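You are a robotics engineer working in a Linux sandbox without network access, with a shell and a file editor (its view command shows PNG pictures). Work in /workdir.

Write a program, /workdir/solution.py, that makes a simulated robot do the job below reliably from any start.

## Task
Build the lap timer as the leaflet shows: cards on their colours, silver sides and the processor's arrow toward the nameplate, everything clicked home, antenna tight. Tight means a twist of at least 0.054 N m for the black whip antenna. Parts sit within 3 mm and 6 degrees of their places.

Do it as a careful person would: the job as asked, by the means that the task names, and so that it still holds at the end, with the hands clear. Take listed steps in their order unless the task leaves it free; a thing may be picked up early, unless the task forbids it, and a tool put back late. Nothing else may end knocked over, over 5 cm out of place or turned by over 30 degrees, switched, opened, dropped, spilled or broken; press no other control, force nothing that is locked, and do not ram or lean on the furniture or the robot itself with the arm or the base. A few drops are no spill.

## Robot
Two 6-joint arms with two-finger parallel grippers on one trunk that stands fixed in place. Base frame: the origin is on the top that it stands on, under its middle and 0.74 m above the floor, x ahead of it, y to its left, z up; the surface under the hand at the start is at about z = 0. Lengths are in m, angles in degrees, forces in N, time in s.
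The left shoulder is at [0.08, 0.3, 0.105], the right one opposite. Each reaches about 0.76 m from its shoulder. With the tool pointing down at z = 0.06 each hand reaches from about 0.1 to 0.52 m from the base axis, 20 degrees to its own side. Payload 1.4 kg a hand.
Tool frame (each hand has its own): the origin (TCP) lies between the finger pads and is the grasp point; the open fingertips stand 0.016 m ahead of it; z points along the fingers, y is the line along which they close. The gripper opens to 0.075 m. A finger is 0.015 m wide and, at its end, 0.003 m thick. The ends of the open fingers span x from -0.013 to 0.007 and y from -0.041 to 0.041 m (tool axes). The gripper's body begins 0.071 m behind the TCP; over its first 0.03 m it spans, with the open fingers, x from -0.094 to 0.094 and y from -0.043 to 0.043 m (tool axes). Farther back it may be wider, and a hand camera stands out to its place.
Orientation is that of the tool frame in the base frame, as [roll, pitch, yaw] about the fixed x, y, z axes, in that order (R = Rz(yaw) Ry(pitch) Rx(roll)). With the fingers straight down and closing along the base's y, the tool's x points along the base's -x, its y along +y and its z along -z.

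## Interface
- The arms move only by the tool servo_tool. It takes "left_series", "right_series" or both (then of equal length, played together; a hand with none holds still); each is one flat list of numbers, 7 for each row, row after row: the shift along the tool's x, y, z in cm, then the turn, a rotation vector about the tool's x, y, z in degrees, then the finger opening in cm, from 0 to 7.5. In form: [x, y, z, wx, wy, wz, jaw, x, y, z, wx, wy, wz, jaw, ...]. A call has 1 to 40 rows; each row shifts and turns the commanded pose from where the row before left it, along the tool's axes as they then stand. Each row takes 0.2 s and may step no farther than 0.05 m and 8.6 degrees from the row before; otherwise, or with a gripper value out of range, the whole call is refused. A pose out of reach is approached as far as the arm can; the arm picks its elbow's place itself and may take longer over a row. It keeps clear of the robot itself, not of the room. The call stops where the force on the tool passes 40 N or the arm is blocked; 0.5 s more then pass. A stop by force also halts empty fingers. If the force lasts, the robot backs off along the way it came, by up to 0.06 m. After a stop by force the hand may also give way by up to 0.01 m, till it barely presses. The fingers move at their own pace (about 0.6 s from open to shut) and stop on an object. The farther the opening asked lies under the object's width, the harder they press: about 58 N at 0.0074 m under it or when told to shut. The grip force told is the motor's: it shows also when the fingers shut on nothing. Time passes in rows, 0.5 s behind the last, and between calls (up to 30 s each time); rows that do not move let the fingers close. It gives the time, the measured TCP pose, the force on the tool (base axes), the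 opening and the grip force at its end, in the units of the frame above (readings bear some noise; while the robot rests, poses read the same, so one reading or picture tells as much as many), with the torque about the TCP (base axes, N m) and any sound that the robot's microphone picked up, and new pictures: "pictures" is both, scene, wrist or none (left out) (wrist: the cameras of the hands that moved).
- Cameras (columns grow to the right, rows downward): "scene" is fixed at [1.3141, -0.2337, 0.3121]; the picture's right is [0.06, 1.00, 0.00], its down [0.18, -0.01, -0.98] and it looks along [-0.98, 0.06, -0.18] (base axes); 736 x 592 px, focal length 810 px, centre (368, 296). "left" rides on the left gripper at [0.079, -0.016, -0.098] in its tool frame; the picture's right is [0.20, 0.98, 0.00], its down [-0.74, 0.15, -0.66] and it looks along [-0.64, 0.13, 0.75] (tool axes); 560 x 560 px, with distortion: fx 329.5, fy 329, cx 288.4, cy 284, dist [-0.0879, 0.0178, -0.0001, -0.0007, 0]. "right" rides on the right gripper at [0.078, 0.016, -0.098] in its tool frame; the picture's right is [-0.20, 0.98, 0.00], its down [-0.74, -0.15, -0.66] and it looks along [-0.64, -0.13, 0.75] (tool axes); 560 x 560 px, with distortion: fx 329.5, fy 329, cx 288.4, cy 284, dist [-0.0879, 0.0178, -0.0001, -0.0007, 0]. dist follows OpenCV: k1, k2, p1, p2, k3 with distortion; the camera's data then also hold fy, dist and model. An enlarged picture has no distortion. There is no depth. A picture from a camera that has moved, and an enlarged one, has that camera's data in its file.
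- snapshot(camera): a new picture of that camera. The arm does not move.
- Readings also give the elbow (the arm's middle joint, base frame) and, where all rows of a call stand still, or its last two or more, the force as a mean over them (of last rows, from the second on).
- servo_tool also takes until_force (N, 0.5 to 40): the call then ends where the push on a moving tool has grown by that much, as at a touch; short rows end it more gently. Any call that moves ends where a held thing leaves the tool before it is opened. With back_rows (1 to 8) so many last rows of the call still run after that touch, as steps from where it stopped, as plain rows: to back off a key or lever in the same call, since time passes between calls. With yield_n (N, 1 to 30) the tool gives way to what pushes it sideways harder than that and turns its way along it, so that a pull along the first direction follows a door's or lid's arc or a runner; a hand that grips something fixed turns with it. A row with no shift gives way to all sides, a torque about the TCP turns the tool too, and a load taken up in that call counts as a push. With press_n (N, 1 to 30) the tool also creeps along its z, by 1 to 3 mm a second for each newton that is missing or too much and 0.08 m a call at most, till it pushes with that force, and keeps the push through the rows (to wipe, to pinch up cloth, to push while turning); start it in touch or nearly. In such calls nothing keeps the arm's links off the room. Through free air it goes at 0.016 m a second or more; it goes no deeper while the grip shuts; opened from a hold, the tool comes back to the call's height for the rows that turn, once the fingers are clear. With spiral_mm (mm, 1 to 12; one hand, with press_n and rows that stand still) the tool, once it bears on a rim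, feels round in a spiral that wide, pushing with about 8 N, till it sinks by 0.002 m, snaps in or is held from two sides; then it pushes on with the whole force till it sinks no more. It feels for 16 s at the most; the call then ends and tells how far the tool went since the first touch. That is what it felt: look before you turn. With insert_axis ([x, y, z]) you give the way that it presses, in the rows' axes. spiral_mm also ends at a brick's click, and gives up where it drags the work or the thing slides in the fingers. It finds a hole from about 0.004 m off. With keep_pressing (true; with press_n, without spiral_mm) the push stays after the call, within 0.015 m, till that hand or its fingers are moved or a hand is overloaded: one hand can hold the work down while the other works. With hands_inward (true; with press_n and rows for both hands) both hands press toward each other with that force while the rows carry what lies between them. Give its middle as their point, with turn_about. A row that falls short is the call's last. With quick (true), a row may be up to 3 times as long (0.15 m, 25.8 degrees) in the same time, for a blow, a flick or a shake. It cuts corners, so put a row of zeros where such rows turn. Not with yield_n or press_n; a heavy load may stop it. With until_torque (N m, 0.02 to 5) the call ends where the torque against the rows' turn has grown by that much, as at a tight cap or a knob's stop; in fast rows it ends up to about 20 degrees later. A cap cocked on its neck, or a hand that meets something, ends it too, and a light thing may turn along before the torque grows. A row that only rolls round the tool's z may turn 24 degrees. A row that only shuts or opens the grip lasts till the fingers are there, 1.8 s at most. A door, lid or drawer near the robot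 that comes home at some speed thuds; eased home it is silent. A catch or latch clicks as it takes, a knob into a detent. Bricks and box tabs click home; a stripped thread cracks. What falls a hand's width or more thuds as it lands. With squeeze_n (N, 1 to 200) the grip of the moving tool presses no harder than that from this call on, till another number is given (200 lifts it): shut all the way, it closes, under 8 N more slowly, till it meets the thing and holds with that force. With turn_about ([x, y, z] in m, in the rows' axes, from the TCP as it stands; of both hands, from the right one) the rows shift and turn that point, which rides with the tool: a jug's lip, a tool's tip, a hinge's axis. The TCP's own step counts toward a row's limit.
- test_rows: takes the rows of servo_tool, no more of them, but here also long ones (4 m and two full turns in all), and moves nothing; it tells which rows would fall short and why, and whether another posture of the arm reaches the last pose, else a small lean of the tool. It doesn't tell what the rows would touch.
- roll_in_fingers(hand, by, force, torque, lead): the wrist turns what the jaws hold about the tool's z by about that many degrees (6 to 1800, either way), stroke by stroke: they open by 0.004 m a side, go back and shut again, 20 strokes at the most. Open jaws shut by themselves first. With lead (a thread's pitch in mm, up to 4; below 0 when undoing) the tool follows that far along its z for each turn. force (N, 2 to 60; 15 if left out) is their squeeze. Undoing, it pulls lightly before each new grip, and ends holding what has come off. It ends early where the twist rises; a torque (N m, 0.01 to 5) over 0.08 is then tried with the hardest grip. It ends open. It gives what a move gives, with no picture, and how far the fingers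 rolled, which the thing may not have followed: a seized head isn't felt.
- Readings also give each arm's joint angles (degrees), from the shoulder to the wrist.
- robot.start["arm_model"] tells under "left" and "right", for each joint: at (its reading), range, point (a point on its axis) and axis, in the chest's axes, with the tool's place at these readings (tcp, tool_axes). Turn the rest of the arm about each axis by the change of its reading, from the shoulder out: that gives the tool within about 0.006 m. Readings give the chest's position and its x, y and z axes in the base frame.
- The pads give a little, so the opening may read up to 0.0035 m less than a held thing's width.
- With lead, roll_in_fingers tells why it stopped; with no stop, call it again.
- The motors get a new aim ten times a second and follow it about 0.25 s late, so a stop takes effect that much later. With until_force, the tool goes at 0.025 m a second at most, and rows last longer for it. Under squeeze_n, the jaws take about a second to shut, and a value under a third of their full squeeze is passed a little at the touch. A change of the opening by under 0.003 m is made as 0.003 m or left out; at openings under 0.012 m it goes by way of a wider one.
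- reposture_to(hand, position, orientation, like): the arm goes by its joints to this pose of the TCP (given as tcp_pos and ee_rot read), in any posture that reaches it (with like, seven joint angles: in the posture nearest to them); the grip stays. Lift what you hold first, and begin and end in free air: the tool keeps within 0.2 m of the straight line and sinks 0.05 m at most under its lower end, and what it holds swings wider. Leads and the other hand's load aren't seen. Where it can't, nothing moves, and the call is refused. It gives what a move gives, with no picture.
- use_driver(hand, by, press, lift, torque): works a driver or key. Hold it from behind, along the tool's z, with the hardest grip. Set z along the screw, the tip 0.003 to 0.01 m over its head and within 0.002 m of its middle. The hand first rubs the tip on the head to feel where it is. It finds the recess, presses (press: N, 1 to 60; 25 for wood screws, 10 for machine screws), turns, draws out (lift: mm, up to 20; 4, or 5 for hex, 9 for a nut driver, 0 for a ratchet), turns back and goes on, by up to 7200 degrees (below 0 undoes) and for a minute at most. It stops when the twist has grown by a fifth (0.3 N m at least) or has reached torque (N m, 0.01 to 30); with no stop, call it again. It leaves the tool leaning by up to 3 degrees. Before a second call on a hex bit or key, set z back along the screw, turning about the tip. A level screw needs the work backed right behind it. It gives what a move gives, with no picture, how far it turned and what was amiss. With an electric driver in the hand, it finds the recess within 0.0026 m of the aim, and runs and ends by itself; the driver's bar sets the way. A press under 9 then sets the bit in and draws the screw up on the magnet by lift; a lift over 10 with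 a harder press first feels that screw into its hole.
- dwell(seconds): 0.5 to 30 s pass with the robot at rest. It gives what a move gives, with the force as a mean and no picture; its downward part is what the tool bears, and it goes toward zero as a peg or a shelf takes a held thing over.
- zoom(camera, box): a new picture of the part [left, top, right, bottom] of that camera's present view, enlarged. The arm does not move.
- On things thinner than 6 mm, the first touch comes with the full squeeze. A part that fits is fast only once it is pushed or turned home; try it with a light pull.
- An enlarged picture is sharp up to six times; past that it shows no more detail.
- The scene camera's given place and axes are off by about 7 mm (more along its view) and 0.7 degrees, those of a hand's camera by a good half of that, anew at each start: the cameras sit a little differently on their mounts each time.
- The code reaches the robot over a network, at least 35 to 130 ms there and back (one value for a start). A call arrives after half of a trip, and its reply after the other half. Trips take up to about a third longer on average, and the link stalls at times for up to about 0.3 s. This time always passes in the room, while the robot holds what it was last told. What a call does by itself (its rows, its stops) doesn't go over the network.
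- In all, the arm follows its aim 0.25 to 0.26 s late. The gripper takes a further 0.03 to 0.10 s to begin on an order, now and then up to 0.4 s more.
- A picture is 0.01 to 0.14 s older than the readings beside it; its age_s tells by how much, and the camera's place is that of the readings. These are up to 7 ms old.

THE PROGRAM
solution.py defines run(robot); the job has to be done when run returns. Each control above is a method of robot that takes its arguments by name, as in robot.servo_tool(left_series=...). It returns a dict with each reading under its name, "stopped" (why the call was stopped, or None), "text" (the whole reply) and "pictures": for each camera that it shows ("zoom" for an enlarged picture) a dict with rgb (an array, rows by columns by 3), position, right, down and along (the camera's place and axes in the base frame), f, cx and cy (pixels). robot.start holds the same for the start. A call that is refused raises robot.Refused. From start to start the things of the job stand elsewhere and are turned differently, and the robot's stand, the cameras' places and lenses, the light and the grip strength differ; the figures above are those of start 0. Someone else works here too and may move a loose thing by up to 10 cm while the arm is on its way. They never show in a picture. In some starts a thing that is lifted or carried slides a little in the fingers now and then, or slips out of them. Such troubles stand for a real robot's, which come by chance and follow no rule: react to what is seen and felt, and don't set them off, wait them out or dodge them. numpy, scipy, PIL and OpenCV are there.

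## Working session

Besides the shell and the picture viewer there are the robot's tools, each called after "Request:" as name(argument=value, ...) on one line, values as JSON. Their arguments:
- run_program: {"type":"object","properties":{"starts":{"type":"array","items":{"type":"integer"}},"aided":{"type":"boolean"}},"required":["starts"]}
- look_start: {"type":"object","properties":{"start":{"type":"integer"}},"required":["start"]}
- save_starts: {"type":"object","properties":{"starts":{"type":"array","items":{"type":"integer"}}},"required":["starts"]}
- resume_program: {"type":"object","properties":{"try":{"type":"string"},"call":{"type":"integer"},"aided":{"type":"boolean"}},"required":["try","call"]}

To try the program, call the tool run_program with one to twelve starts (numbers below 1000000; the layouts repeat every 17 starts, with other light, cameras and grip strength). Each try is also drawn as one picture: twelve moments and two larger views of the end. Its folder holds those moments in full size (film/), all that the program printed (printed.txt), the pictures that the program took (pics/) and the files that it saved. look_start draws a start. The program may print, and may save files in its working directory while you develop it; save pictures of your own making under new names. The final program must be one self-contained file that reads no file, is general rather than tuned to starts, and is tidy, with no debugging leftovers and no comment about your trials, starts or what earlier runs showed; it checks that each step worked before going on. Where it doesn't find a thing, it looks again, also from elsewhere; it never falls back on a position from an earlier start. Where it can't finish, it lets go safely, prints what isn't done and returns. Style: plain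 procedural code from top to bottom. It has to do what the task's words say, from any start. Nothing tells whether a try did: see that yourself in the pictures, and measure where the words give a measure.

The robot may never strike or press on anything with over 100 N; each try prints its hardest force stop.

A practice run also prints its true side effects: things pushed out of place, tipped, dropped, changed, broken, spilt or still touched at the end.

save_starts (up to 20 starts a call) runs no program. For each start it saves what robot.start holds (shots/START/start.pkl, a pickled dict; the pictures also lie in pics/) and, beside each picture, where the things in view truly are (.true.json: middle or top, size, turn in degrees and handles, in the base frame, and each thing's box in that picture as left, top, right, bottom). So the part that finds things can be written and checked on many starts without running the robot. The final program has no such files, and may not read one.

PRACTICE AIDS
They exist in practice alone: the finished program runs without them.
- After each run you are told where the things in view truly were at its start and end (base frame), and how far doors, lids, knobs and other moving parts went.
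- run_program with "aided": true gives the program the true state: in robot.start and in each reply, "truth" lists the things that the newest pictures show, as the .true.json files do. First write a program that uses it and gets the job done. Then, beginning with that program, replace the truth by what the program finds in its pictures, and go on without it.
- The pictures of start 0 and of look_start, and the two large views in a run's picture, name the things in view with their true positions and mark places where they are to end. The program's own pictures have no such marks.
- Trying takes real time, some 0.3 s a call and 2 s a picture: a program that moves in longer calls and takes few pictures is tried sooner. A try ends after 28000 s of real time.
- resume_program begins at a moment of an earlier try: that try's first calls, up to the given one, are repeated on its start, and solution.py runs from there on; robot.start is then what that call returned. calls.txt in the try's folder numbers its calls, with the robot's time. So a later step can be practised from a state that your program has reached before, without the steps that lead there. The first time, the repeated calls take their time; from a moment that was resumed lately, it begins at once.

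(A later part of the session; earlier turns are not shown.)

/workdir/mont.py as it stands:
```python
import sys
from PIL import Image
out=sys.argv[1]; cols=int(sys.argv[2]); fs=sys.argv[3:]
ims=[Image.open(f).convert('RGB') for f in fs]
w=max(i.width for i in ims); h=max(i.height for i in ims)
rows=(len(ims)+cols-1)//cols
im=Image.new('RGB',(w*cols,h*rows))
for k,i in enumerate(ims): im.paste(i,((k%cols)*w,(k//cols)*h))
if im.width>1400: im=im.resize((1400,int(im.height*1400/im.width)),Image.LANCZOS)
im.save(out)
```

Request:
run_program(starts=[98,115,72,68,70,71,73,74,79,80,84,93], aided=true)

```text
start 98: the program ran to its end; ended at 757 s after 581 calls; force stops 0; side effects: none; picture: runs/035_start98/film.png
truly, at the start (base frame, m): timer base middle [0.457, 0.016, 0.015], turned -174.0 degrees; red receiver card middle [0.327, -0.203, 0.025], turned 17.0 degrees; blue receiver card middle [0.422, -0.173, 0.025], turned 17.0 degrees; green receiver card middle [0.375, -0.188, 0.025], turned 17.0 degrees; yellow receiver card middle [0.279, -0.218, 0.025], turned 17.0 degrees; purple processor board middle [0.25, 0.12, 0.01], turned -89.0 degrees; clear cover middle [0.658, -0.132, 0.035], turned 73.0 degrees; orange log stick middle [0.209, 0.024, 0.03], turned 1.0 degrees; black whip antenna middle [0.146, 0.023, 0.059], turned 91.0 degrees; receiver stand middle [0.351, -0.196, 0.007], turned 17.0 degrees; leaflet middle [0.574, 0.224, 0.133], turned -8.0 degrees; small parts stand middle [0.214, 0.024, 0.009], turned 1.0 degrees
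truly, at the end (base frame, m): timer base middle [0.292, -0.124, 0.015], turned -169.0 degrees; red receiver card middle [0.364, -0.129, 0.042], turned -170.0 degrees; blue receiver card middle [0.319, -0.138, 0.042], turned -170.0 degrees; green receiver card middle [0.357, -0.092, 0.042], turned -170.0 degrees; yellow receiver card middle [0.312, -0.101, 0.042], turned -169.0 degrees; purple processor board middle [0.266, -0.129, 0.034], turned -169.0 degrees; clear cover middle [0.314, -0.119, 0.051], turned 11.0 degrees; orange log stick middle [0.207, -0.113, 0.04], turned -169.0 degrees; black whip antenna middle [0.216, -0.162, 0.072], turned -75.0 degrees; receiver stand middle [0.349, -0.196, 0.007], turned 17.0 degrees; leaflet middle [0.574, 0.224, 0.133], turned -8.0 degrees; small parts stand middle [0.214, 0.024, 0.009], turned 1.0 degrees
truly, parts that move: electric screwdriver chuck turns from 0 (shut) to 360 (open) degrees: -0 at the start, -0 to -0 on the way, -0 at the end
[126] The red card is home.
[171] The blue card is home.
[218] The yellow card is home.
[261] The green card is home.
[304] The processor is home.
[321] cover: the fingers have lost their hold
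[402] The cover is home.
[442] The log stick is home.
[578] The antenna is home.
[581] The lap timer is built.
calls 581 cpu 83

start 115: the program ran to its end; ended at 711 s after 592 calls; force stops 0; side effects: none; picture: runs/035_start115/film.png
truly, at the start (base frame, m): timer base middle [0.457, 0.016, 0.015], turned -174.0 degrees; red receiver card middle [0.327, -0.203, 0.025], turned 17.0 degrees; blue receiver card middle [0.422, -0.173, 0.025], turned 17.0 degrees; green receiver card middle [0.375, -0.188, 0.025], turned 17.0 degrees; yellow receiver card middle [0.279, -0.218, 0.025], turned 17.0 degrees; purple processor board middle [0.25, 0.12, 0.01], turned -89.0 degrees; clear cover middle [0.658, -0.132, 0.035], turned 73.0 degrees; orange log stick middle [0.209, 0.024, 0.03], turned 1.0 degrees; black whip antenna middle [0.146, 0.023, 0.059], turned 91.0 degrees; receiver stand middle [0.351, -0.196, 0.007], turned 17.0 degrees; leaflet middle [0.574, 0.224, 0.133], turned -8.0 degrees; small parts stand middle [0.214, 0.024, 0.009], turned 1.0 degrees
truly, at the end (base frame, m): timer base middle [0.247, -0.096, 0.015], turned 0.0 degrees; red receiver card middle [0.178, -0.076, 0.042], turned 0.0 degrees; blue receiver card middle [0.224, -0.077, 0.042], turned 0.0 degrees; green receiver card middle [0.178, -0.114, 0.042], turned 0.0 degrees; yellow receiver card middle [0.224, -0.115, 0.042], turned 0.0 degrees; purple processor board middle [0.273, -0.096, 0.034], turned -1.0 degrees; clear cover middle [0.224, -0.096, 0.051], turned 0.0 degrees; orange log stick middle [0.329, -0.122, 0.04], turned 0.0 degrees; black whip antenna middle [0.329, -0.072, 0.072], turned 90.0 degrees; receiver stand middle [0.349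, -0.196, 0.007], turned 17.0 degrees; leaflet middle [0.574, 0.224, 0.133], turned -8.0 degrees; small parts stand middle [0.214, 0.023, 0.009], turned 1.0 degrees
truly, parts that move: electric screwdriver chuck turns from 0 (shut) to 360 (open) degrees: -0 at the start, -0 to -0 on the way, -0 at the end
[60] red card: the base is not where it was
[88] red card: the fingers have lost their hold
[96] red card: the base is not where it was
[178] The red card is home.
[216] The blue card is home.
[259] The yellow card is home.
[301] The green card is home.
[355] The processor is home.
[420] The cover is home.
[466] The log stick is home.
[589] The antenna is home.
[592] The lap timer is built.
calls 592 cpu 91

start 72: the program ran to its end; ended at 712 s after 543 calls; force stops 0; side effects: none; picture: runs/035_start72/film.png
truly, at the start (base frame, m): timer base middle [0.552, -0.232, 0.015], turned -110.0 degrees; red receiver card middle [0.275, -0.204, 0.025], turned 2.0 degrees; blue receiver card middle [0.375, -0.201, 0.025], turned 2.0 degrees; green receiver card middle [0.325, -0.202, 0.025], turned 2.0 degrees; yellow receiver card middle [0.225, -0.205, 0.025], turned 2.0 degrees; purple processor board middle [0.506, -0.057, 0.01], turned 84.0 degrees; clear cover middle [0.774, -0.128, 0.035], turned -49.0 degrees; orange log stick middle [0.33, -0.011, 0.03], turned -12.0 degrees; black whip antenna middle [0.268, 0.003, 0.059], turned 78.0 degrees; receiver stand middle [0.3, -0.203, 0.007], turned 2.0 degrees; hex driver middle [0.126, 0.48, 0.009], turned -179.0 degrees; hex driver middle [0.126, 0.52, 0.009], turned 180.0 degrees; leaflet middle [0.53, 0.229, 0.133], turned -2.0 degrees; small parts stand middle [0.334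, -0.012, 0.009], turned -12.0 degrees
truly, at the end (base frame, m): timer base middle [0.326, -0.353, 0.015], turned -2.0 degrees; red receiver card middle [0.257, -0.332, 0.042], turned -2.0 degrees; blue receiver card middle [0.303, -0.334, 0.042], turned -2.0 degrees; green receiver card middle [0.256, -0.37, 0.042], turned -2.0 degrees; yellow receiver card middle [0.302, -0.372, 0.042], turned -2.0 degrees; purple processor board middle [0.352, -0.354, 0.034], turned -1.0 degrees; clear cover middle [0.303, -0.353, 0.051], turned -2.0 degrees; orange log stick middle [0.407, -0.382, 0.04], turned -1.0 degrees; black whip antenna middle [0.408, -0.332, 0.072], turned 93.0 degrees; hex driver middle [0.126, 0.48, 0.009], turned -179.0 degrees; hex driver middle [0.126, 0.52, 0.009], turned 180.0 degrees; receiver stand middle [0.298, -0.203, 0.007], turned 2.0 degrees; leaflet middle [0.53, 0.229, 0.133], turned -2.0 degrees; small parts stand middle [0.334, -0.012, 0.009], turned -12.0 degrees
truly, parts that move: electric screwdriver chuck turns from 0 (shut) to 360 (open) degrees: -0 at the start, -0 to -0 on the way, -0 at the end; electric screwdriver power switch turns from -7 (shut) to 7 (open) degrees: -7 at the start, -7 to -7 on the way, -7 at the end
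[75] red card: the base is not where it was
[151] The red card is home.
[189] The blue card is home.
[226] The yellow card is home.
[267] The green card is home.
[305] The processor is home.
[386] The cover is home.
[429] The log stick is home.
[540] The antenna is home.
[543] The lap timer is built.
calls 543 cpu 73

start 68: the program ran to its end; ended at 689 s after 518 calls; force stops 0; side effects: none; picture: runs/035_start68/film.png
truly, at the start (base frame, m): timer base middle [0.485, -0.108, 0.015], turned 91.0 degrees; red receiver card middle [0.234, -0.11, 0.025], turned -2.0 degrees; blue receiver card middle [0.334, -0.113, 0.025], turned -2.0 degrees; green receiver card middle [0.284, -0.111, 0.025], turned -2.0 degrees; yellow receiver card middle [0.184, -0.108, 0.025], turned -2.0 degrees; purple processor board middle [0.33, -0.183, 0.01], turned -152.0 degrees; clear cover middle [0.678, -0.165, 0.035], turned 176.0 degrees; orange log stick middle [0.269, -0.028, 0.03], turned 6.0 degrees; black whip antenna middle [0.207, -0.035, 0.059], turned 96.0 degrees; leaflet middle [0.461, 0.162, 0.133], turned 6.0 degrees; receiver stand middle [0.259, -0.11, 0.007], turned -2.0 degrees; small parts stand middle [0.274, -0.027, 0.009], turned 6.0 degrees
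truly, at the end (base frame, m): timer base middle [0.402, -0.284, 0.015], turned 91.0 degrees; red receiver card middle [0.384, -0.355, 0.042], turned 90.0 degrees; blue receiver card middle [0.383, -0.308, 0.042], turned 90.0 degrees; green receiver card middle [0.422, -0.354, 0.042], turned 90.0 degrees; yellow receiver card middle [0.421, -0.308, 0.042], turned 91.0 degrees; purple processor board middle [0.401, -0.258, 0.034], turned 91.0 degrees; clear cover middle [0.402, -0.307, 0.051], turned 91.0 degrees; orange log stick middle [0.426, -0.202, 0.04], turned 91.0 degrees; black whip antenna middle [0.376, -0.203, 0.072], turned -179.0 degrees; leaflet middle [0.461, 0.162, 0.133], turned 6.0 degrees; receiver stand middle [0.258, -0.111, 0.007], turned -2.0 degrees; small parts stand middle [0.274, -0.027, 0.009], turned 6.0 degrees
[52] red card: the processor is not where it was
[120] The red card is home.
[156] The blue card is home.
[192] The yellow card is home.
[231] The green card is home.
[273] The processor is home.
[340] The cover is home.
[380] The log stick is home.
[515] The antenna is home.
[518] The lap timer is built.
calls 518 cpu 74

start 70: the program ran to its end; ended at 780 s after 624 calls; force stops 0; side effects: none; picture: runs/035_start70/film.png
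truly, at the start (base frame, m): timer base middle [0.556, -0.188, 0.015], turned -95.0 degrees; red receiver card middle [0.22, -0.141, 0.025], turned -38.0 degrees; blue receiver card middle [0.298, -0.203, 0.025], turned -38.0 degrees; green receiver card middle [0.259, -0.172, 0.025], turned -38.0 degrees; yellow receiver card middle [0.18, -0.11, 0.025], turned -38.0 degrees; purple processor board middle [0.131, 0.009, 0.01], turned -78.0 degrees; clear cover middle [0.771, 0.002, 0.035], turned -179.0 degrees; orange log stick middle [0.309, 0.014, 0.03], turned -3.0 degrees; black whip antenna middle [0.246, 0.019, 0.059], turned 87.0 degrees; leaflet middle [0.408, 0.189, 0.133], turned 12.0 degrees; receiver stand middle [0.239, -0.156, 0.007], turned -38.0 degrees; small parts stand middle [0.314, 0.014, 0.009], turned -4.0 degrees; hex driver middle [0.076, 0.53, 0.009], turned -179.0 degrees; hex driver middle [0.076, 0.57, 0.009], turned 180.0 degrees; hex driver middle [0.076, 0.61, 0.009], turned 180.0 degrees
truly, at the end (base frame, m): timer base middle [0.4, -0.272, 0.015], turned -103.0 degrees; red receiver card middle [0.434, -0.208, 0.042], turned -103.0 degrees; blue receiver card middle [0.424, -0.252, 0.042], turned -102.0 degrees; green receiver card middle [0.397, -0.199, 0.042], turned -103.0 degrees; yellow receiver card middle [0.387, -0.244, 0.042], turned -103.0 degrees; purple processor board middle [0.395, -0.297, 0.034], turned -103.0 degrees; clear cover middle [0.405, -0.249, 0.051], turned -103.0 degrees; orange log stick middle [0.357, -0.345, 0.04], turned -103.0 degrees; black whip antenna middle [0.406, -0.356, 0.072], turned -12.0 degrees; leaflet middle [0.408, 0.189, 0.133], turned 12.0 degrees; receiver stand middle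 [0.239, -0.157, 0.007], turned -38.0 degrees; small parts stand middle [0.314, 0.013, 0.009], turned -4.0 degrees; hex driver middle [0.076, 0.53, 0.009], turned -179.0 degrees; hex driver middle [0.076, 0.57, 0.009], turned 180.0 degrees; hex driver middle [0.076, 0.61, 0.009], turned 180.0 degrees
[67] red card: the fingers have lost their hold
[75] red card: the base is not where it was
[87] red card: the base is not where it was
[159] The red card is home.
[196] The blue card is home.
[238] The yellow card is home.
[278] The green card is home.
[326] The processor is home.
[429] The cover is home.
[469] The log stick is home.
[510] antenna: the antenna has not gone in
[621] The antenna is home.
[624] The lap timer is built.
calls 624 cpu 99

start 71: the program ran to its end; ended at 600 s after 499 calls; force stops 0; side effects: none; picture: runs/035_start71/film.png
truly, at the start (base frame, m): timer base middle [0.277, -0.2, 0.015], turned -179.0 degrees; red receiver card middle [0.149, 0.066, 0.025], turned -65.0 degrees; blue receiver card middle [0.192, -0.025, 0.025], turned -65.0 degrees; green receiver card middle [0.17, 0.02, 0.025], turned -65.0 degrees; yellow receiver card middle [0.128, 0.111, 0.025], turned -65.0 degrees; purple processor board middle [0.396, -0.082, 0.01], turned -161.0 degrees; clear cover middle [0.196, -0.448, 0.035], turned -84.0 degrees; black whip antenna middle [0.314, 0.197, 0.059], turned 4.0 degrees; small parts stand middle [0.319, 0.129, 0.009], turned -86.0 degrees; leaflet middle [0.552, -0.126, 0.133], turned -85.0 degrees; receiver stand middle [0.16, 0.043, 0.007], turned -65.0 degrees; wire reel middle [0.63, -0.62, 0.013], turned -10.0 degrees
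truly, at the end (base frame, m): timer base middle [0.237, -0.135, 0.015], turned -177.0 degrees; red receiver card middle [0.308, -0.15, 0.042], turned -176.0 degrees; blue receiver card middle [0.262, -0.152, 0.042], turned -177.0 degrees; green receiver card middle [0.306, -0.112, 0.042], turned -177.0 degrees; yellow receiver card middle [0.26, -0.114, 0.042], turned -176.0 degrees; purple processor board middle [0.211, -0.136, 0.034], turned -177.0 degrees; clear cover middle [0.26, -0.134, 0.051], turned 3.0 degrees; orange log stick middle [0.154, -0.114, 0.04], turned -176.0 degrees; black whip antenna middle [0.088, -0.125, 0.015], turned 80.0 degrees; small parts stand middle [0.319, 0.128, 0.009], turned -86.0 degrees; receiver stand middle [0.16, 0.043, 0.007], turned -65.0 degrees; leaflet middle [0.552, -0.126, 0.133], turned -85.0 degrees
[90] red card: the base is not where it was
[136] The red card is home.
[178] The blue card is home.
[213] The yellow card is home.
[252] The green card is home.
[290] The processor is home.
[333] The cover is home.
[377] The log stick is home.
[401] antenna: the fingers have lost their hold
[423] antenna: the antenna needs another grasp
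[426] antenna: no way to move the antenna
[429] antenna: no way to move the antenna
[453] antenna: the fingers have not closed on the antenna as they should
[468] antenna: the fingers have not closed on the antenna as they should
[484] antenna: no way to move the antenna
[485] antenna: no way to move the antenna
[486] antenna: no way to move the antenna
[487] antenna: no way to move the antenna
[488] antenna: no way to move the antenna
[489] antenna: no way to move the antenna
[490] while withdrawing: no way to move the antenna
[491] while withdrawing: no way to move the antenna
[499] Not done: antenna
calls 499 cpu 113

start 73: the program ran to its end; ended at 796 s after 635 calls; force stops 0; side effects: none; picture: runs/035_start73/film.png
truly, at the start (base frame, m): timer base middle [0.475, -0.076, 0.015], turned 76.0 degrees; red receiver card middle [0.221, -0.184, 0.025], turned 13.0 degrees; blue receiver card middle [0.319, -0.161, 0.025], turned 13.0 degrees; green receiver card middle [0.27, -0.172, 0.025], turned 13.0 degrees; yellow receiver card middle [0.173, -0.196, 0.025], turned 13.0 degrees; purple processor board middle [0.292, 0.028, 0.013], turned 138.0 degrees; clear cover middle [0.74, -0.047, 0.035], turned -135.0 degrees; orange log stick middle [0.21, 0.002, 0.03], turned -19.0 degrees; black whip antenna middle [0.151, 0.022, 0.059], turned 71.0 degrees; receiver stand middle [0.246, -0.178, 0.007], turned 13.0 degrees; leaflet middle [0.618, 0.217, 0.133], turned -12.0 degrees; small parts stand middle [0.215, 0.001, 0.009], turned -19.0 degrees
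truly, at the end (base frame, m): timer base middle [0.335, -0.292, 0.015], turned 24.0 degrees; red receiver card middle [0.263, -0.303, 0.042], turned 24.0 degrees; blue receiver card middle [0.305, -0.284, 0.042], turned 24.0 degrees; green receiver card middle [0.279, -0.337, 0.042], turned 24.0 degrees; yellow receiver card middle [0.32, -0.319, 0.042], turned 24.0 degrees; purple processor board middle [0.358, -0.281, 0.034], turned 25.0 degrees; clear cover middle [0.314, -0.301, 0.051], turned -156.0 degrees; orange log stick middle [0.419, -0.282, 0.04], turned 25.0 degrees; black whip antenna middle [0.399, -0.237, 0.072], turned 30.0 degrees; receiver stand middle [0.245, -0.179, 0.007], turned 13.0 degrees; leaflet middle [0.618, 0.217, 0.133], turned -12.0 degrees; small parts stand middle [0.215, 0.001, 0.009], turned -19.0 degrees
truly, parts that move: electric screwdriver chuck turns from 0 (shut) to 360 (open) degrees: -0 at the start, -0 to -0 on the way, -0 at the end
[119] The red card is home.
[156] The blue card is home.
[197] The yellow card is home.
[234] The green card is home.
[284] The processor is home.
[366] The cover is home.
[413] The log stick is home.
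[560] antenna: something keeps the fingers from the base
[569] antenna: the base is not where it was
[632] The antenna is home.
[635] The lap timer is built.
calls 635 cpu 105

start 74: the program ran to its end; ended at 733 s after 562 calls; force stops 0; side effects: none; picture: runs/035_start74/film.png
truly, at the start (base frame, m): timer base middle [0.451, -0.111, 0.015], turned -47.0 degrees; red receiver card middle [0.183, -0.078, 0.025], turned -18.0 degrees; blue receiver card middle [0.278, -0.109, 0.025], turned -18.0 degrees; green receiver card middle [0.23, -0.093, 0.025], turned -18.0 degrees; yellow receiver card middle [0.135, -0.062, 0.025], turned -18.0 degrees; purple processor board middle [0.218, 0.195, 0.01], turned 99.0 degrees; clear cover middle [0.759, 0.055, 0.035], turned 175.0 degrees; orange log stick middle [0.188, 0.028, 0.03], turned -6.0 degrees; black whip antenna middle [0.126, 0.035, 0.059], turned 84.0 degrees; leaflet middle [0.545, 0.274, 0.133], turned 10.0 degrees; receiver stand middle [0.206, -0.086, 0.007], turned -18.0 degrees; small parts stand middle [0.193, 0.028, 0.009], turned -6.0 degrees
truly, at the end (base frame, m): timer base middle [0.345, -0.228, 0.015], turned 58.0 degrees; red receiver card middle [0.292, -0.278, 0.042], turned 58.0 degrees; blue receiver card middle [0.317, -0.239, 0.042], turned 58.0 degrees; green receiver card middle [0.325, -0.298, 0.042], turned 58.0 degrees; yellow receiver card middle [0.349, -0.259, 0.042], turned 58.0 degrees; purple processor board middle [0.359, -0.206, 0.034], turned 59.0 degrees; clear cover middle [0.333, -0.248, 0.051], turned -122.0 degrees; orange log stick middle [0.41, -0.173, 0.04], turned 58.0 degrees; black whip antenna middle [0.368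, -0.147, 0.072], turned 147.0 degrees; leaflet middle [0.545, 0.274, 0.133], turned 10.0 degrees; receiver stand middle [0.205, -0.089, 0.007], turned -19.0 degrees; small parts stand middle [0.193, 0.027, 0.009], turned -6.0 degrees
truly, parts that move: electric screwdriver chuck turns from 0 (shut) to 360 (open) degrees: -0 at the start, -0 to -0 on the way, -0 at the end
[124] The red card is home.
[164] The blue card is home.
[204] The yellow card is home.
[246] The green card is home.
[288] The processor is home.
[380] The cover is home.
[421] The log stick is home.
[454] antenna: the antenna has not gone in
[559] The antenna is home.
[562] The lap timer is built.
calls 562 cpu 75

start 79: the program ran to its end; ended at 557 s after 461 calls; force stops 0; side effects: none; picture: runs/035_start79/film.png
truly, at the start (base frame, m): timer base middle [0.288, -0.185, 0.015], turned -114.0 degrees; red receiver card middle [0.103, 0.069, 0.025], turned -82.0 degrees; blue receiver card middle [0.116, -0.03, 0.025], turned -82.0 degrees; green receiver card middle [0.109, 0.02, 0.025], turned -82.0 degrees; yellow receiver card middle [0.096, 0.119, 0.025], turned -82.0 degrees; purple processor board middle [0.291, -0.017, 0.01], turned -161.0 degrees; clear cover middle [0.181, -0.527, 0.035], turned -53.0 degrees; orange log stick middle [0.35, 0.126, 0.03], turned -84.0 degrees; black whip antenna middle [0.343, 0.189, 0.059], turned 6.0 degrees; leaflet middle [0.546, -0.197, 0.133], turned -83.0 degrees; small parts stand middle [0.35, 0.121, 0.009], turned -84.0 degrees; receiver stand middle [0.106, 0.045, 0.007], turned -82.0 degrees; wire reel middle [0.63, -0.62, 0.013], turned -10.0 degrees
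truly, at the end (base frame, m): timer base middle [0.289, -0.185, 0.015], turned -114.0 degrees; red receiver card middle [0.335, -0.129, 0.042], turned -114.0 degrees; blue receiver card middle [0.316, -0.171, 0.042], turned -114.0 degrees; green receiver card middle [0.301, -0.114, 0.042], turned -114.0 degrees; yellow receiver card middle [0.282, -0.155, 0.042], turned -114.0 degrees; purple processor board middle [0.278, -0.209, 0.034], turned -114.0 degrees; clear cover middle [0.298, -0.164, 0.051], turned 65.0 degrees; orange log stick middle [0.232, -0.248, 0.04], turned -115.0 degrees; black whip antenna middle [0.277, -0.269, 0.072], turned -21.0 degrees; small parts stand middle [0.351, 0.121, 0.009], turned -84.0 degrees; leaflet middle [0.546, -0.197, 0.133], turned -83.0 degrees; receiver stand middle [0.106, 0.045, 0.007], turned -82.0 degrees
[94] The red card is home.
[136] The blue card is home.
[177] The yellow card is home.
[218] The green card is home.
[256] The processor is home.
[295] The cover is home.
[347] The log stick is home.
[458] The antenna is home.
[461] The lap timer is built.
calls 461 cpu 66

start 80: the program ran to its end; ended at 169 s after 168 calls; force stops 0; side effects: none; picture: runs/035_start80/film.png
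truly, at the start (base frame, m): timer base middle [0.539, -0.025, 0.015], turned 88.0 degrees; red receiver card middle [0.171, -0.101, 0.025], turned -9.0 degrees; blue receiver card middle [0.269, -0.117, 0.025], turned -9.0 degrees; green receiver card middle [0.22, -0.109, 0.025], turned -9.0 degrees; yellow receiver card middle [0.121, -0.093, 0.025], turned -9.0 degrees; purple processor board middle [0.378, 0.079, 0.01], turned 75.0 degrees; clear cover middle [0.759, -0.098, 0.035], turned 63.0 degrees; orange log stick middle [0.195, 0.123, 0.03], turned 1.0 degrees; black whip antenna middle [0.132, 0.122, 0.059], turned 91.0 degrees; leaflet middle [0.558, 0.278, 0.133], turned 7.0 degrees; small parts stand middle [0.2, 0.123, 0.009], turned 1.0 degrees; receiver stand middle [0.195, -0.105, 0.007], turned -9.0 degrees
truly, at the end (base frame, m): timer base middle [0.394, -0.226, 0.015], turned 88.0 degrees; red receiver card middle [0.171, -0.101, 0.025], turned -9.0 degrees; blue receiver card middle [0.269, -0.117, 0.025], turned -9.0 degrees; green receiver card middle [0.22, -0.109, 0.025], turned -9.0 degrees; yellow receiver card middle [0.121, -0.093, 0.025], turned -9.0 degrees; purple processor board middle [0.378, 0.079, 0.01], turned 75.0 degrees; clear cover middle [0.759, -0.098, 0.035], turned 63.0 degrees; orange log stick middle [0.195, 0.123, 0.03], turned 1.0 degrees; black whip antenna middle [0.132, 0.122, 0.059], turned 91.0 degrees; hex driver middle [0.076, 0.53, 0.009], turned -179.0 degrees; hex driver middle [0.076, 0.57, 0.009], turned 180.0 degrees; leaflet middle [0.558, 0.278, 0.133], turned 7.0 degrees; small parts stand middle [0.2, 0.123, 0.009], turned 1.0 degrees; hex driver middle [0.076, 0.61, 0.009], turned 180.0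 degrees; receiver stand middle [0.195, -0.105, 0.007], turned -9.0 degrees; electric screwdriver chuck middle [0.144, 0.75, 0.013], turned to -0.0 degrees (shut 0.0, open 360.0)
truly, parts that move: electric screwdriver chuck turns from 0 (shut) to 360 (open) degrees: -0 at the start, -0 to -0 on the way, -0 at the end
[67] red card: the fingers have not closed on the base as they should
[78] red card: the fingers have not closed on the base as they should
[95] red card: the fingers have not closed on the base as they should
[136] red card: the fingers have not closed on the base as they should
[146] red card: no way to move the red card
[149] red card: no way to move the red card
[149] red card: no way to move the red card
[149] red card: no way to move the red card
[166] red card: no way to move the red card
[166] red card: no way to move the red card
[166] red card: no way to move the red card
[166] red card: no way to move the red card
[168] Not done: red card, blue card, yellow card, green card, processor, cover, log stick, antenna
calls 168 cpu 30

start 84: the program ran to its end; ended at 685 s after 543 calls; force stops 0; side effects: none; picture: runs/035_start84/film.png
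truly, at the start (base frame, m): timer base middle [0.518, -0.217, 0.015], turned 7.0 degrees; red receiver card middle [0.225, -0.151, 0.025], turned -2.0 degrees; blue receiver card middle [0.325, -0.155, 0.025], turned -2.0 degrees; green receiver card middle [0.275, -0.153, 0.025], turned -2.0 degrees; yellow receiver card middle [0.175, -0.149, 0.025], turned -2.0 degrees; purple processor board middle [0.346, -0.041, 0.016], turned -170.0 degrees; clear cover middle [0.763, -0.069, 0.035], turned -104.0 degrees; orange log stick middle [0.243, -0.006, 0.03], turned 0.0 degrees; black whip antenna middle [0.18, -0.006, 0.059], turned 90.0 degrees; leaflet middle [0.546, 0.201, 0.133], turned 16.0 degrees; receiver stand middle [0.25, -0.152, 0.007], turned -2.0 degrees; small parts stand middle [0.248, -0.006, 0.009], turned 0.0 degrees
truly, at the end (base frame, m): timer base middle [0.354, -0.308, 0.015], turned 40.0 degrees; red receiver card middle [0.288, -0.339, 0.042], turned 40.0 degrees; blue receiver card middle [0.324, -0.309, 0.042], turned 40.0 degrees; green receiver card middle [0.313, -0.368, 0.042], turned 40.0 degrees; yellow receiver card middle [0.348, -0.338, 0.042], turned 40.0 degrees; purple processor board middle [0.374, -0.291, 0.034], turned 40.0 degrees; clear cover middle [0.336, -0.323, 0.051], turned 40.0 degrees; orange log stick middle [0.433, -0.276, 0.04], turned 40.0 degrees; black whip antenna middle [0.4, -0.238, 0.072], turned 130.0 degrees; leaflet middle [0.546, 0.201, 0.133], turned 16.0 degrees; receiver stand middle [0.25, -0.151, 0.007], turned -3.0 degrees; small parts stand middle [0.248, -0.005, 0.009], turned 0.0 degrees
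[114] The red card is home.
[156] The blue card is home.
[198] The yellow card is home.
[235] The green card is home.
[281] The processor is home.
[370] The cover is home.
[412] The log stick is home.
[540] The antenna is home.
[543] The lap timer is built.
calls 543 cpu 72

start 93: the program ran to its end; ended at 729 s after 565 calls; force stops 0; side effects: none; picture: runs/035_start93/film.png
truly, at the start (base frame, m): timer base middle [0.494, 0.046, 0.015], turned -5.0 degrees; red receiver card middle [0.256, -0.198, 0.025], turned 27.0 degrees; blue receiver card middle [0.345, -0.152, 0.025], turned 27.0 degrees; green receiver card middle [0.301, -0.175, 0.025], turned 27.0 degrees; yellow receiver card middle [0.212, -0.222, 0.025], turned 27.0 degrees; purple processor board middle [0.442, -0.124, 0.01], turned 20.0 degrees; clear cover middle [0.534, -0.133, 0.035], turned 83.0 degrees; orange log stick middle [0.252, -0.022, 0.03], turned 4.0 degrees; black whip antenna middle [0.19, -0.026, 0.059], turned 94.0 degrees; receiver stand middle [0.278, -0.187, 0.007], turned 27.0 degrees; hex driver middle [0.126, 0.48, 0.009], turned -179.0 degrees; hex driver middle [0.126, 0.52, 0.009], turned 180.0 degrees; leaflet middle [0.576, 0.24, 0.133], turned 1.0 degrees; small parts stand middle [0.257, -0.021, 0.009], turned 4.0 degrees; electric screwdriver middle [0.12, 0.7, 0.013], turned 90.0 degrees
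truly, at the end (base frame, m): timer base middle [0.41, -0.32, 0.015], turned 83.0 degrees; red receiver card middle [0.383, -0.387, 0.042], turned 83.0 degrees; blue receiver card middle [0.388, -0.341, 0.042], turned 83.0 degrees; green receiver card middle [0.421, -0.392, 0.042], turned 83.0 degrees; yellow receiver card middle [0.426, -0.346, 0.042], turned 84.0 degrees; purple processor board middle [0.413, -0.294, 0.034], turned 83.0 degrees; clear cover middle [0.407, -0.343, 0.051], turned -97.0 degrees; orange log stick middle [0.445, -0.242, 0.04], turned 83.0 degrees; black whip antenna middle [0.395, -0.236, 0.072], turned 173.0 degrees; hex driver middle [0.126, 0.48, 0.009], turned -179.0 degrees; hex driver middle [0.126, 0.52, 0.009], turned 180.0 degrees; receiver stand middle [0.278, -0.187, 0.007], turned 27.0 degrees; leaflet middle [0.576, 0.24, 0.133], turned 1.0 degrees; electric screwdriver middle [0.12, 0.7, 0.013], turned 90.0 degrees; small parts stand middle [0.257, -0.022, 0.009], turned 4.0 degrees
truly, parts that move: electric screwdriver chuck turns from 0 (shut) to 360 (open) degrees: -0 at the start, -0 to -0 on the way, -0 at the end
[194] The red card is home.
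[234] The blue card is home.
[272] The yellow card is home.
[309] The green card is home.
[347] The processor is home.
[413] The cover is home.
[453] The log stick is home.
[562] The antenna is home.
[565] The lap timer is built.
calls 565 cpu 79
```

```bash
cd /workdir; cat lg.sh; ./lg.sh 035_start80 45 168 | cut -c1-200 | head -150
```

```text
#!/bin/bash
# lg.sh run from to [pattern-to-drop]
awk -v a=$2 -v b=$3 '{ if (match($0,/#[0-9]+/)) n=substr($0,RSTART+1,RLENGTH-1)+0; if (n>=a && n<=b) print }' /workdir/runs/$1/log.txt | grep -v settled | grep -vE "${4:-zzzz}" | sed -E 's/^ +//; s/ +/ /g; s/\[ /[/g; s/-0\.( |\])/0\1/g; s/\.( |\])/\1/g; s/, .insert_axis.: [^}]*//' | cut -c1-190
#45 t40 2r [2.7 -1.4 -2.2 -0.3 -0.6 0 ] j0 -> (299,-122,272 h-140 s149) g0.0 F[0.8 1.1 0.6] Mz0.01 sl11 
#46 look base d4 dr1.00 q 0.68 0.68 OK [7.6 -2.2 -3.8 0.3 0.5 0.3] | err [-16.7 2.3 -0.1] yaw 0.8 tilt 0.0/0
#47 look leaflet d4 dr0.15 q 0.63 0.63 0.65 0.63 0.64 0.62 0.65 OK [-2.8 2.6 0.4 0 -0.1 -0.7] | err [-21.4 1.7 -0.5] yaw 0.6 tilt 0.0/0
>travel (355,-248,270 h-170 s147) 
#49 t42 5r [9.8 -155 -1.8 15.2 1 25.1] j0 -> (363,-262,271 h-169 s149) g0.0 F[-0.7 0.2 -0.6] Mz-0.02 sl11 
#50 t43 2r [0.9 0 0.8 -0.2 0 0.1] j0 -> (362,-262,269 h-170 s149) g0.0 F[1.2 0.5 2.2] Mz-0.02 sl11 
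#51 look base d4 dr1.00 q 0.55 0.66 OK [12.1 0.9 -3 0.4 0.3 0 ] | err [-15.7 6.1 -0.1] yaw 0.2 tilt 0.0/0
>travel (332,-427,270 h155 s147) 
#53 t46 6r [12 -178.1 -4.4 17.6 0.9 29.4] j0 -> (336,-433,269 h156 s150) g0.0 F[1.3 -1.5 2.3] Mz0.08 sl11 
#54 t47 2r [-1.6 -3.5 0.2 0.2 -0.2 0.2] j0 -> (336,-437,269 h156 s150) g0.0 F[-4.1 1.7 -6 ] Mz0.07 sl11 
error [6.9 6.3 -7 -0.4 -2.9 1 ] blocked 24931
>bring_base @55
>plan_slide 
slide 11 (523,-19,0 h88 s0) (383,-219,0 h88 s0)
>slide_base 
>grip base 
>travel (482,-42,83 h178 s158) 
#56 t53 17r [18.5 436.5 202.1 -8.1 9.9 -21.1] j46 -> (493,-47,82 h179 s160) g45.5 F[1.2 -0.3 1.1] Mz0.00 sl16 
#57 t54 2r [0.8 2.2 0.8 0.3 0.1 0 ] j46 -> (492,-44,81 h179 s160) g45.5 F[-1.8 -1.8 -0.7] Mz0.00 sl15 
#58 look base d5 dr1.00 q 0.67 0.67 OK [-2.7 -1.3 7.8 -0.2 -0.1 0.8] | err [-15.3 4.8 -0.1] yaw 0.8 tilt 0.0/0
#59 t56 3r [-4.9 -3.7 16.8 -0.5 -0.1 -0.8] j46 -> (502,-47,68 h-180 s159) g45.5 F[-0.5 1.1 0.2] Mz-0.03 sl17 
#60 look base d1 dr0.23 q 0.72 0.72 OK [-1.8 -1.2 -0.8 -0.1 0.1 -0.3] | err [-15 4.3 -0.1] yaw 0.6 tilt 0.0/0
>close_in base 
#61 t57 5r [-1.5 -2.4 24 0.2 0.3 0.2] j46 -> (511,-51,47 h180 s159) g45.5 F[0 0 -0.1] Mz-0.03 sl18 
#62 look base d1 dr0.25 q 0.75 0.74 OK [0.4 -0.1 0.2 0 0 0 ] | err [-15 4.4 -0.1] yaw 0.6 tilt 0.0/0
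#63 t59 2r [0 1.4 0.8 -0.1 0.1 0.2] j46 -> (511,-50,45 h180 s160) g45.5 F[-2 -1.1 0.3] Mz-0.01 sl18 
#64 look base d1 dr0.17 q 0.76 OK [0.2 0.3 0.2 0 0 0 ] | err [-15.1 4.5 -0.1] yaw 0.6 tilt 0.0/0
#65 t60 2r [-1.3 1.1 -1.5 -0.2 -0.2 0.2] j46 -> (512,-49,45 h180 s160) g45.5 F[-0.6 -0.1 -0.1] Mz-0.03 sl17 
#66 look base d1 dr0.17 q 0.75 OK [-0.1 -0.5 0 0 0 0 ] | err [-14.9 4.4 -0.1] yaw 0.6 tilt 0.0/0
#67 t61 1r [0 0 0 0 0 0] j0 -> (512,-48,45 h180 s160) g0.0 F[1.9 0.4 0.3] Mz0.05 sl17 
PRINT red card: the fingers have not closed on the base as they should
>back_off 
>let_go 
#68 t62 1r [0 0 0 0 0 0] j14 -> (512,-48,45 h180 s160) g14.0 F[-0.8 -1.1 0.3] Mz0.00 sl17 
#69 t63 4r [0.6 -0.5 -18 0 0 0 ] j14 -> (506,-50,55 h180 s160) g14.0 F[0.9 -0.7 -1.6] Mz0.03 sl17 
#70 t65 3r [-3.7 -0.8 -23.3 0 0 0 ] j14 -> (501,-51,78 h180 s160) g14.0 F[-6.4 -5.4 -4.3] Mz0.04 sl11 
>bring_base @70
>plan_slide 
slide 11 (524,-21,0 h89 s0) (384,-221,0 h89 s0)
>slide_base 
>grip base 
>travel (483,-44,83 h179 s158) 
#71 t67 1r [2.4 0.9 -11.7 -0.1 -0.9 0.2] j46 -> (496,-49,92 h180 s159) g46.0 F[2 1.5 1 ] Mz0.02 sl12 
#72 t68 2r [2 -0.5 3.2 0.4 0 -0.2] j46 -> (495,-49,89 h180 s159) g46.0 F[2.9 1.4 0.4] Mz0.02 sl14 
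#73 look base d5 dr0.41 q 0.67 0.67 OK [1.2 1.4 0.2 0.1 -0.1 0.4] | err [-15.9 5.3 -0.1] yaw 0.9 tilt 0.0/0
#74 t69 3r [0.6 1.6 23.3 -0.3 0.2 -0.4] j46 -> (501,-47,73 h180 s159) g46.0 F[-0.4 -0.4 1 ] Mz-0.03 sl17 
#75 look base d1 dr0.23 q 0.73 0.73 OK [-1.7 -1.1 -0.7 -0.1 0.1 -0.3] | err [-15.6 4.8 -0.1] yaw 0.8 tilt 0.0/0
>close_in base 
#76 t71 5r [-0.1 -2.1 28.9 0.3 0.7 -0.1] j46 -> (512,-51,46 h180 s159) g46.0 F[0.2 0.3 0.1] Mz-0.03 sl18 
#77 look base d1 dr0.28 q 0.73 0.73 OK [0.4 -0.1 0.2 0 0 -0.1] | err [-15.6 4.9 -0.1] yaw 0.7 tilt 0.0/0
#78 t72 1r [0 0 0 0 0 0] j0 -> (512,-50,43 h180 s159) g0.0 F[1.6 1.7 1.2] Mz-0.02 sl18 
PRINT red card: the fingers have not closed on the base as they should
>back_off 
>let_go 
#79 t73 1r [0 0 0 0 0 0] j14 -> (512,-50,43 h180 s160) g14.0 F[1.9 0.9 1.8] Mz-0.04 sl17 
#80 t75 4r [0.6 -0.5 -18 0 0 0 ] j14 -> (505,-51,52 h-180 s160) g14.0 F[1.1 -0.3 -0.4] Mz-0.03 sl17 
#81 t76 3r [-3.7 -0.9 -23.3 0 0 0 ] j14 -> (500,-51,76 h-180 s160) g14.0 F[3.4 1.2 0.4] Mz0.04 sl12 
>bring_base @81
>plan_slide 
slide 11 (523,-20,0 h89 s0) (383,-220,0 h89 s0)
>slide_base 
>grip base 
>travel (483,-43,83 h179 s158) 
#82 t78 1r [0.8 0.6 -12.7 -0.3 -1.1 0.5] j46 -> (496,-48,90 h180 s159) g46.0 F[-7.4 -6.8 -4.3] Mz0.07 sl14 
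#83 t78 2r [1.5 -1 2.1 0.3 0.2 -0.1] j46 -> (495,-50,87 h180 s159) g46.0 F[3.3 1.6 1.3] Mz0.01 sl16 
#84 look base d5 dr0.43 q 0.67 0.67 OK [1 1 0.5 0.1 -0.1 0.2] | err [-16.2 5.5 -0.1] yaw 1.0 tilt 0.0/0
#85 t80 3r [-0.3 2.1 21.9 -0.1 0.2 -0.4] j46 -> (502,-48,75 h180 s159) g46.0 F[0.2 0.5 1.5] Mz-0.01 sl16 
#86 look base d1 dr0.22 q 0.74 0.74 OK [-1.3 -1 -0.5 -0.1 0.1 -0.2] | err [-15.9 5 -0.1] yaw 0.9 tilt 0.0/0
>close_in base 
#87 t82 5r [1.2 -1 30.7 0.3 0.5 -0.1] j46 -> (511,-51,44 h180 s160) g46.0 F[-9.4 -6.1 -2.4] Mz-0.03 sl18 
#88 look base d1 dr0.30 q 0.75 0.75 OK [0.5 -0.3 -0.1 0.1 0 0 ] | err [-15.8 5.1 -0.1] yaw 0.8 tilt 0.0/0
#89 t83 2r [-1.4 1 -2 -0.4 -0.2 0 ] j46 -> (513,-50,42 h-180 s159) g46.0 F[0.8 0.5 -0.4] Mz-0.02 sl18 
#90 look base d1 dr0.17 q 0.77 OK [0.2 0 0.4 0 0 0 ] | err [-15.8 5.2 -0.1] yaw 0.8 tilt 0.0/0
#91 t84 2r [-0.6 0.3 -4.4 -0.1 -0.1 0.3] j46 -> (512,-50,42 h180 s160) g46.0 F[-1.2 -0.4 -0.1] Mz0.03 sl18 
#92 look base d1 dr0.16 q 0.76 OK [0.4 0.4 0.1 0 0 0 ] | err [-16 5.4 -0.1] yaw 0.8 tilt 0.0/0
#93 t86 2r [-1.2 0.4 -4.2 -0.1 -0.3 0.1] j46 -> (512,-50,46 h180 s159) g46.0 F[1.4 0.4 -0.5] Mz0.02 sl18 
#94 look base d1 dr0.17 q 0.74 0.74 OK [0.2 0.1 0.1 0 0.1 0.1] | err [-16.1 5.6 -0.1] yaw 0.9 tilt 0.0/0
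#95 t87 1r [0 0 0 0 0 0] j0 -> (512,-50,52 h180 s159) g0.0 F[10.5 6.7 2.9] Mz-0.06 sl17 
PRINT red card: the fingers have not closed on the base as they should
>back_off 
>let_go 
#96 t88 1r [0 0 0 0 0 0] j14 -> (512,-50,52 h180 s159) g14.0 F[-2.3 -1.3 -0.9] Mz0.01 sl17 
#97 t89 4r [0.5 -0.5 -18 0 0 0 ] j14 -> (506,-49,65 h180 s159) g14.0 F[1.3 1.4 0.3] Mz0.04 sl17 
#98 t90 3r [-3.9 -0.7 -23.2 0 0 0 ] j14 -> (499,-49,85 h180 s160) g14.0 F[1.5 0.5 -1.3] Mz0.02 sl11 
>bring_base @98
>plan_slide 
slide 11 (523,-19,0 h89 s0) (383,-219,0 h89 s0)
>slide_base 
>grip base 
>travel (503,-77,75 h-91 s142) 
#99 t95 16r [-9.8 -45.8 -36.5 -33.8 -14.8 -86.8] j26 -> (517,-83,124 h-86 s142) g26.0 F[-0.8 0.6 -0.8] Mz-0.04 sl17 
#100 t96 2r [31.8 4.1 42.4 -4.9 1.8 3 ] j26 -> (517,-82,78 h-89 s144) g26.0 F[6.6 2.4 1.9] Mz-0.03 sl17 
#101 t97 2r [4.1 1.1 4.7 -0.5 0.2 0.7] j26 -> (517,-82,71 h-90 s144) g26.0 F[-7 -0.4 -1.3] Mz-0.02 sl17 
#102 look base d5 dr1.00 q 0.78 OK [-10.4 -2.7 6.3 0.4 -0.5 -1.9] | err [-15 1.2 -0.1] yaw -0.2 tilt 0.0/0
#103 t98 3r [4 -1.4 12.1 0.5 -0.2 1.7] j26 -> (518,-80,59 h-92 s144) g26.0 F[0.8 0.5 0.3] Mz0.02 sl21 
#104 look base d1 dr0.23 q 0.72 0.72 OK [1.5 1.3 0.4 0.2 -0.1 0.2] | err [-15.4 1.8 -0.1] yaw -0.1 tilt 0.0/0
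>close_in base 
#105 t100 4r [-3.3 -0.4 23.1 -0.1 0 0.1] j26 -> (517,-62,45 h-92 s144) g26.0 F[-1.8 -1.3 0.2] Mz0.02 sl25 
#106 look base d1 dr0.24 q 0.74 0.74 OK [-0.2 0.4 -0.9 0 0 0 ] | err [-15.5 1.7 -0.1] yaw -0.1 tilt 0.0/0
#107 t101 2r [3.1 -0.5 1.8 0.1 0.2 0 ] j26 -> (518,-63,42 h-92 s144) g26.0 F[-0.3 0.1 0.6] Mz0.05 sl25 
#108 look base d1 dr0.16 q 0.73 0.73 OK [-1.1 -0.6 0.3 0 0 -0.1] | err [-15.2 1.1 -0.1] yaw -0.1 tilt 0.0/0
#109 t103 1r [0 0 0 0 0 0] j0 -> (521,-63,42 h-91 s144) g9.2 F[0.2 0.1 1.9] Mz-0.05 sl26 
#110 t104 5r [13.4 20.4 -9 -0.6 -0.1 -0.8] j0 -> (514,-70,41 h-88 s142) g9.2 F[4.4 3.3 0 ] Mz-0.12 sl33 
#111 t106 7r [23.1 34.2 -18.2 -2.1 1.4 1.8] j0 -> (482,-97,40 h-89 s143) g9.2 F[0.6 2.1 -1.8] Mz-0.04 sl34 
#112 t108 4r [18.2 2.6 -14 -0.1 0.5 0.9] j0 -> (474,-113,40 h-90 s143) g9.2 F[4.5 4.1 -2.5] Mz0.02 sl31 
#113 t109 5r [21.8 -5.5 -16.1 1.3 0.5 -0.1] j0 -> (468,-140,41 h-92 s143) g9.2 F[1.5 3.8 -1.7] Mz0.00 sl28 
#114 t110 4r [16.8 -10.3 -11.6 2.2 -0.1 -1.5] j0 -> (470,-159,40 h-92 s142) g9.2 F[0.6 4.7 -1.1] Mz0.03 sl28 
#115 t112 5r [18.6 11.6 -11.9 1.2 0.5 -1.2] j0 -> (464,-182,40 h-90 s143) g9.2 F[3.2 5 -1.8] Mz0.02 sl30 
#116 t114 6r [16.6 26.8 -10.7 -0.6 -0.3 0.5] j0 -> (444,-209,40 h-90 s144) g9.2 F[-3.2 4.2 -1.8] Mz-0.10 sl32 
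#117 t115 5r [11.4 26.8 -6.7 -1.9 -1.3 0.4] j0 -> (424,-224,40 h-90 s144) g9.2 F[4.8 1.4 -2.2] Mz-0.10 sl31 
#118 t117 6r [16 28.8 -9.2 -1.6 -1.1 0.6] j0 -> (397,-245,40 h-90 s143) g9.2 F[0.4 3.8 -1.9] Mz-0.14 sl26 
#119 t119 5r [16.4 22.4 -8.1 -0.6 -0.7 0.3] j0 -> (376,-262,40 h-90 s142) g9.2 F[4.4 2.8 -1.1] Mz-0.08 sl21 
#120 t120 2r [2.9 1.4 2 -0.1 0.6 0.1] j0 -> (373,-264,40 h-91 s142) g9.2 F[3.9 2 0.7] Mz-0.09 sl21 
#121 t121 2r [-6.6 -13.9 1 2.1 -1.5 -1.6] j0 -> (374,-262,40 h-90 s142) g9.2 F[2.4 -0.8 0.1] Mz-0.14 sl21 
>let_go 
#122 t122 1r [0 0 0 0 0 0] j23 -> (373,-263,41 h-91 s142) g23.2 F[-0.7 0 -0.3] Mz0.01 sl21 
#123 t123 4r [0.4 1.4 -17.9 0 -0.1 0 ] j23 -> (368,-274,51 h-92 s142) g23.2 F[0.3 0.1 -1.1] Mz-0.04 sl19 
#124 t124 3r [-7.1 1.5 -21.4 0 -0.1 0 ] j23 -> (368,-282,74 h-92 s142) g23.2 F[-0.1 0 -1.6] Mz-0.03 sl15 
#125 look base d15 dr1.00 q 0.52 0.81 OK [3.1 -1.2 6.1 0.7 0.5 -0.5] | err [-10.6 8.9 -0.1] yaw 0.2 tilt 0.0/0
>bring_base @125
>plan_slide 
slide 3 (383,-217,0 h88 s0) (363,-257,0 h88 s0)
>slide_base 
>grip base 
>travel (364,-240,87 h178 s180) 
#126 t128 2r [-18.1 -1 -23.8 4.7 0.7 -3.6] j46 -> (370,-284,104 h-88 s143) g45.3 F[5.4 -2.2 1.2] Mz0.02 sl15 
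#127 t132 18r [-23.4 39.3 8.1 19.3 25.2 95.2] j46 -> (373,-249,102 h178 s178) g45.3 F[-8 -0.2 -3.4] Mz0.05 sl12 
#128 t133 2r [-1.7 1.6 1 0.7 0.3 0.3] j46 -> (375,-246,101 h178 s177) g45.3 F[-0.7 -0.7 -0.4] Mz0.03 sl11 
#129 look base d5 dr1.00 q 0.79 OK [0.5 5.7 -4.3 0.2 -0.2 2.1] | err [-12.6 9.1 -0.1] yaw 1.5 tilt 0.0/0
#130 t135 4r [3.1 -0.5 27.1 -0.1 0.2 -2.2] j46 -> (370,-247,74 h180 s177) g45.3 F[2.2 -0.1 0.7] Mz-0.01 sl17 
#131 look base d1 dr0.29 q 0.77 OK [-0.2 -0.4 -0.1 -0.1 -0.1 0.1] | err [-12.6 9 -0.1] yaw 1.5 tilt 0.0/0
>close_in base 
#132 t137 4r [-1.9 0.1 22 -0.6 -0.3 -0.4] j46 -> (371,-248,54 h-180 s177) g45.3 F[0.1 0.1 1 ] Mz-0.02 sl22 
#133 look base d1 dr0.25 q 0.80 OK [-0.4 -0.4 -0.2 0.2 0.1 -0.2] | err [-12.4 8.9 -0.1] yaw 1.4 tilt 0.0/0
#134 t138 2r [0.3 -0.6 2.4 -0.2 0.5 0.4] j46 -> (370,-248,50 h180 s177) g45.3 F[-2.5 -0.4 -0.6] Mz-0.03 sl22 
#135 look base d1 dr0.18 q 0.78 OK [-0.6 0.4 0 0.1 0 -0.1] | err [-12.6 8.6 -0.1] yaw 1.3 tilt 0.0/0
#136 t139 1r [0 0 0 0 0 0] j0 -> (370,-248,49 h-180 s177) g0.0 F[1.6 0.1 0 ] Mz-0.01 sl22 
PRINT red card: the fingers have not closed on the base as they should
>back_off 
>let_go 
#137 t140 1r [0 0 0 0 0 0] j14 -> (370,-248,49 h-180 s177) g14.0 F[-1.3 0.3 -0.8] Mz-0.04 sl22 
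#138 t141 4r [0.9 -0.3 -18 0 0 0 ] j14 -> (370,-248,64 h180 s176) g14.0 F[3.2 0.2 -1.1] Mz-0.01 sl19 
#139 t142 3r [1.4 -0.4 -24 0 0 0 ] j14 -> (370,-248,88 h180 s177) g14.0 F[1.1 0.3 -0.3] Mz-0.01 sl14 
>search @139
>travel (140,-161,160 h-120 s177) 
#140 t145 9r [175.1 184.2 -63.2 1.3 -3.8 -61 ] j0 -> (149,-158,158 h-119 s179) g0.0 F[-1.8 -1.4 -2.2] Mz-0.06 sl4 
#141 t146 2r [0.8 -0.9 3.1 0 0.7 -0.2] j0 -> (149,-159,156 h-119 s180) g0.0 F[-1.9 -2.2 -0.7] Mz-0.06 sl4 
#142 look base d4 dr1.00 q 0.17 0.67 OK [-19.5 -5.2 15.2 -0.4 0.3 -0.9] | err [-10.6 4.8 -0.1] yaw 1.9 tilt 0.0/0
#144 find card stand q 0.80 0.37 0.40 0.17 FOUND (182,-107,0 h-7 s0) | err [-12.7 -1.7 -0.7] yaw 1.7 tilt 0.0/0
#146 find red card q 0.34 0.29 0.40 0.44 0.33 0.39 0.55 0.34 FOUND (101,589,10 h-1 s100) | err [-70.2 671.8 -18 ] yaw 7.9 tilt 99.6/0
```

```bash
cd /workdir/runs; grep -H "^calibrate\|^error" 03[45]_*/log.txt | cut -c1-150; cd 035_start80; python3 /workdir/mont.py /workdir/pics/m.png 3 v00*cal* v0066* v0094* v0108* v0135* v0146*2*
```

```text
034_start60/log.txt:calibrate [0.76] [ 0.4  2.8 -0.2  0.  -0.  -0. ]
034_start61/log.txt:calibrate [0.77] [-5.6 -4.1  5.7  0.1 -0.1 -0. ]
034_start62/log.txt:calibrate [0.76] [ 2.7  1.1 -3.1 -0.2 -0.   0.1]
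034_start64/log.txt:calibrate [0.85] [ 1.9  0.2  2.8 -0.  -0.   0. ]
034_start66/log.txt:calibrate [0.73] [-1.8 -5.3  1.1 -0.1 -0.1  0.1]
034_start69/log.txt:calibrate [0.81] [ 4.5  1.4 -5.2 -0.1 -0.   0.1]
034_start75/log.txt:calibrate [0.84] [ 0.3 -1.3  3.5 -0.2  0.   0.1]
034_start76/log.txt:calibrate [0.79] [ 0.1 -4.4  1.5 -0.1 -0.   0.1]
034_start77/log.txt:calibrate [0.77] [ 5.3  2.4 -5.  -0.1 -0.   0.1]
034_start78/log.txt:calibrate [0.78] [-4.4 -1.5 -1.1 -0.1 -0.1  0.1]
034_start81/log.txt:calibrate [0.81] [-1.4  3.3  0.6 -0.2 -0.   0.2]
034_start83/log.txt:calibrate [0.75] [ 3.2 -4.4 -0.1 -0.1 -0.   0.1]
035_start115/log.txt:calibrate [0.84] [ 2.9 -0.5  3.3  0.1  0.  -0.1]
035_start68/log.txt:calibrate [0.75] [-3.4 -1.   7.4 -0.1 -0.   0. ]
035_start70/log.txt:calibrate [0.83] [-1.5 -1.6  4.9 -0.1  0.   0.1]
035_start71/log.txt:calibrate [0.41, 0.34, 0.3, 0.41] [ 0.8 -0.1  1.1  0.   0.  -0.1]
035_start72/log.txt:calibrate [0.82] [ 3.1 -2.3 -0.5 -0.  -0.   0. ]
035_start73/log.txt:calibrate [0.71] [-0.4 -1.1 -0.7  0.  -0.  -0. ]
035_start74/log.txt:calibrate [0.66, 0.42, 0.7, 0.53] [-2.1  1.6  6.1 -0.  -0.  -0. ]
035_start79/log.txt:calibrate [0.77] [-6.5  0.7  4.6 -0.  -0.   0. ]
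035_start80/log.txt:calibrate [0.25, 0.25, 0.31, 0.31] [ 0.6  4.8  2.2 -0.  -0.   0. ]
035_start84/log.txt:calibrate [0.84] [-1.6 -1.6  4.5 -0.2 -0.   0.1]
035_start93/log.txt:calibrate [0.67, 0.64, 0.69, 0.39] [-7.5  0.5  5.3 -0.  -0.   0. ]
035_start98/log.txt:calibrate [0.83] [ 3.3  1.7 -3.4 -0.1 -0.   0. ]Traceback (most recent call last):
  File "/workdir/mont.py", line 4, in <module>
    ims=[Image.open(f).convert('RGB') for f in fs]
         ~~~~~~~~~~^^^
    fp = builtins.open(filename, "rb")
FileNotFoundError: [Errno 2] No such file or directory: 'v0146*2*'
```

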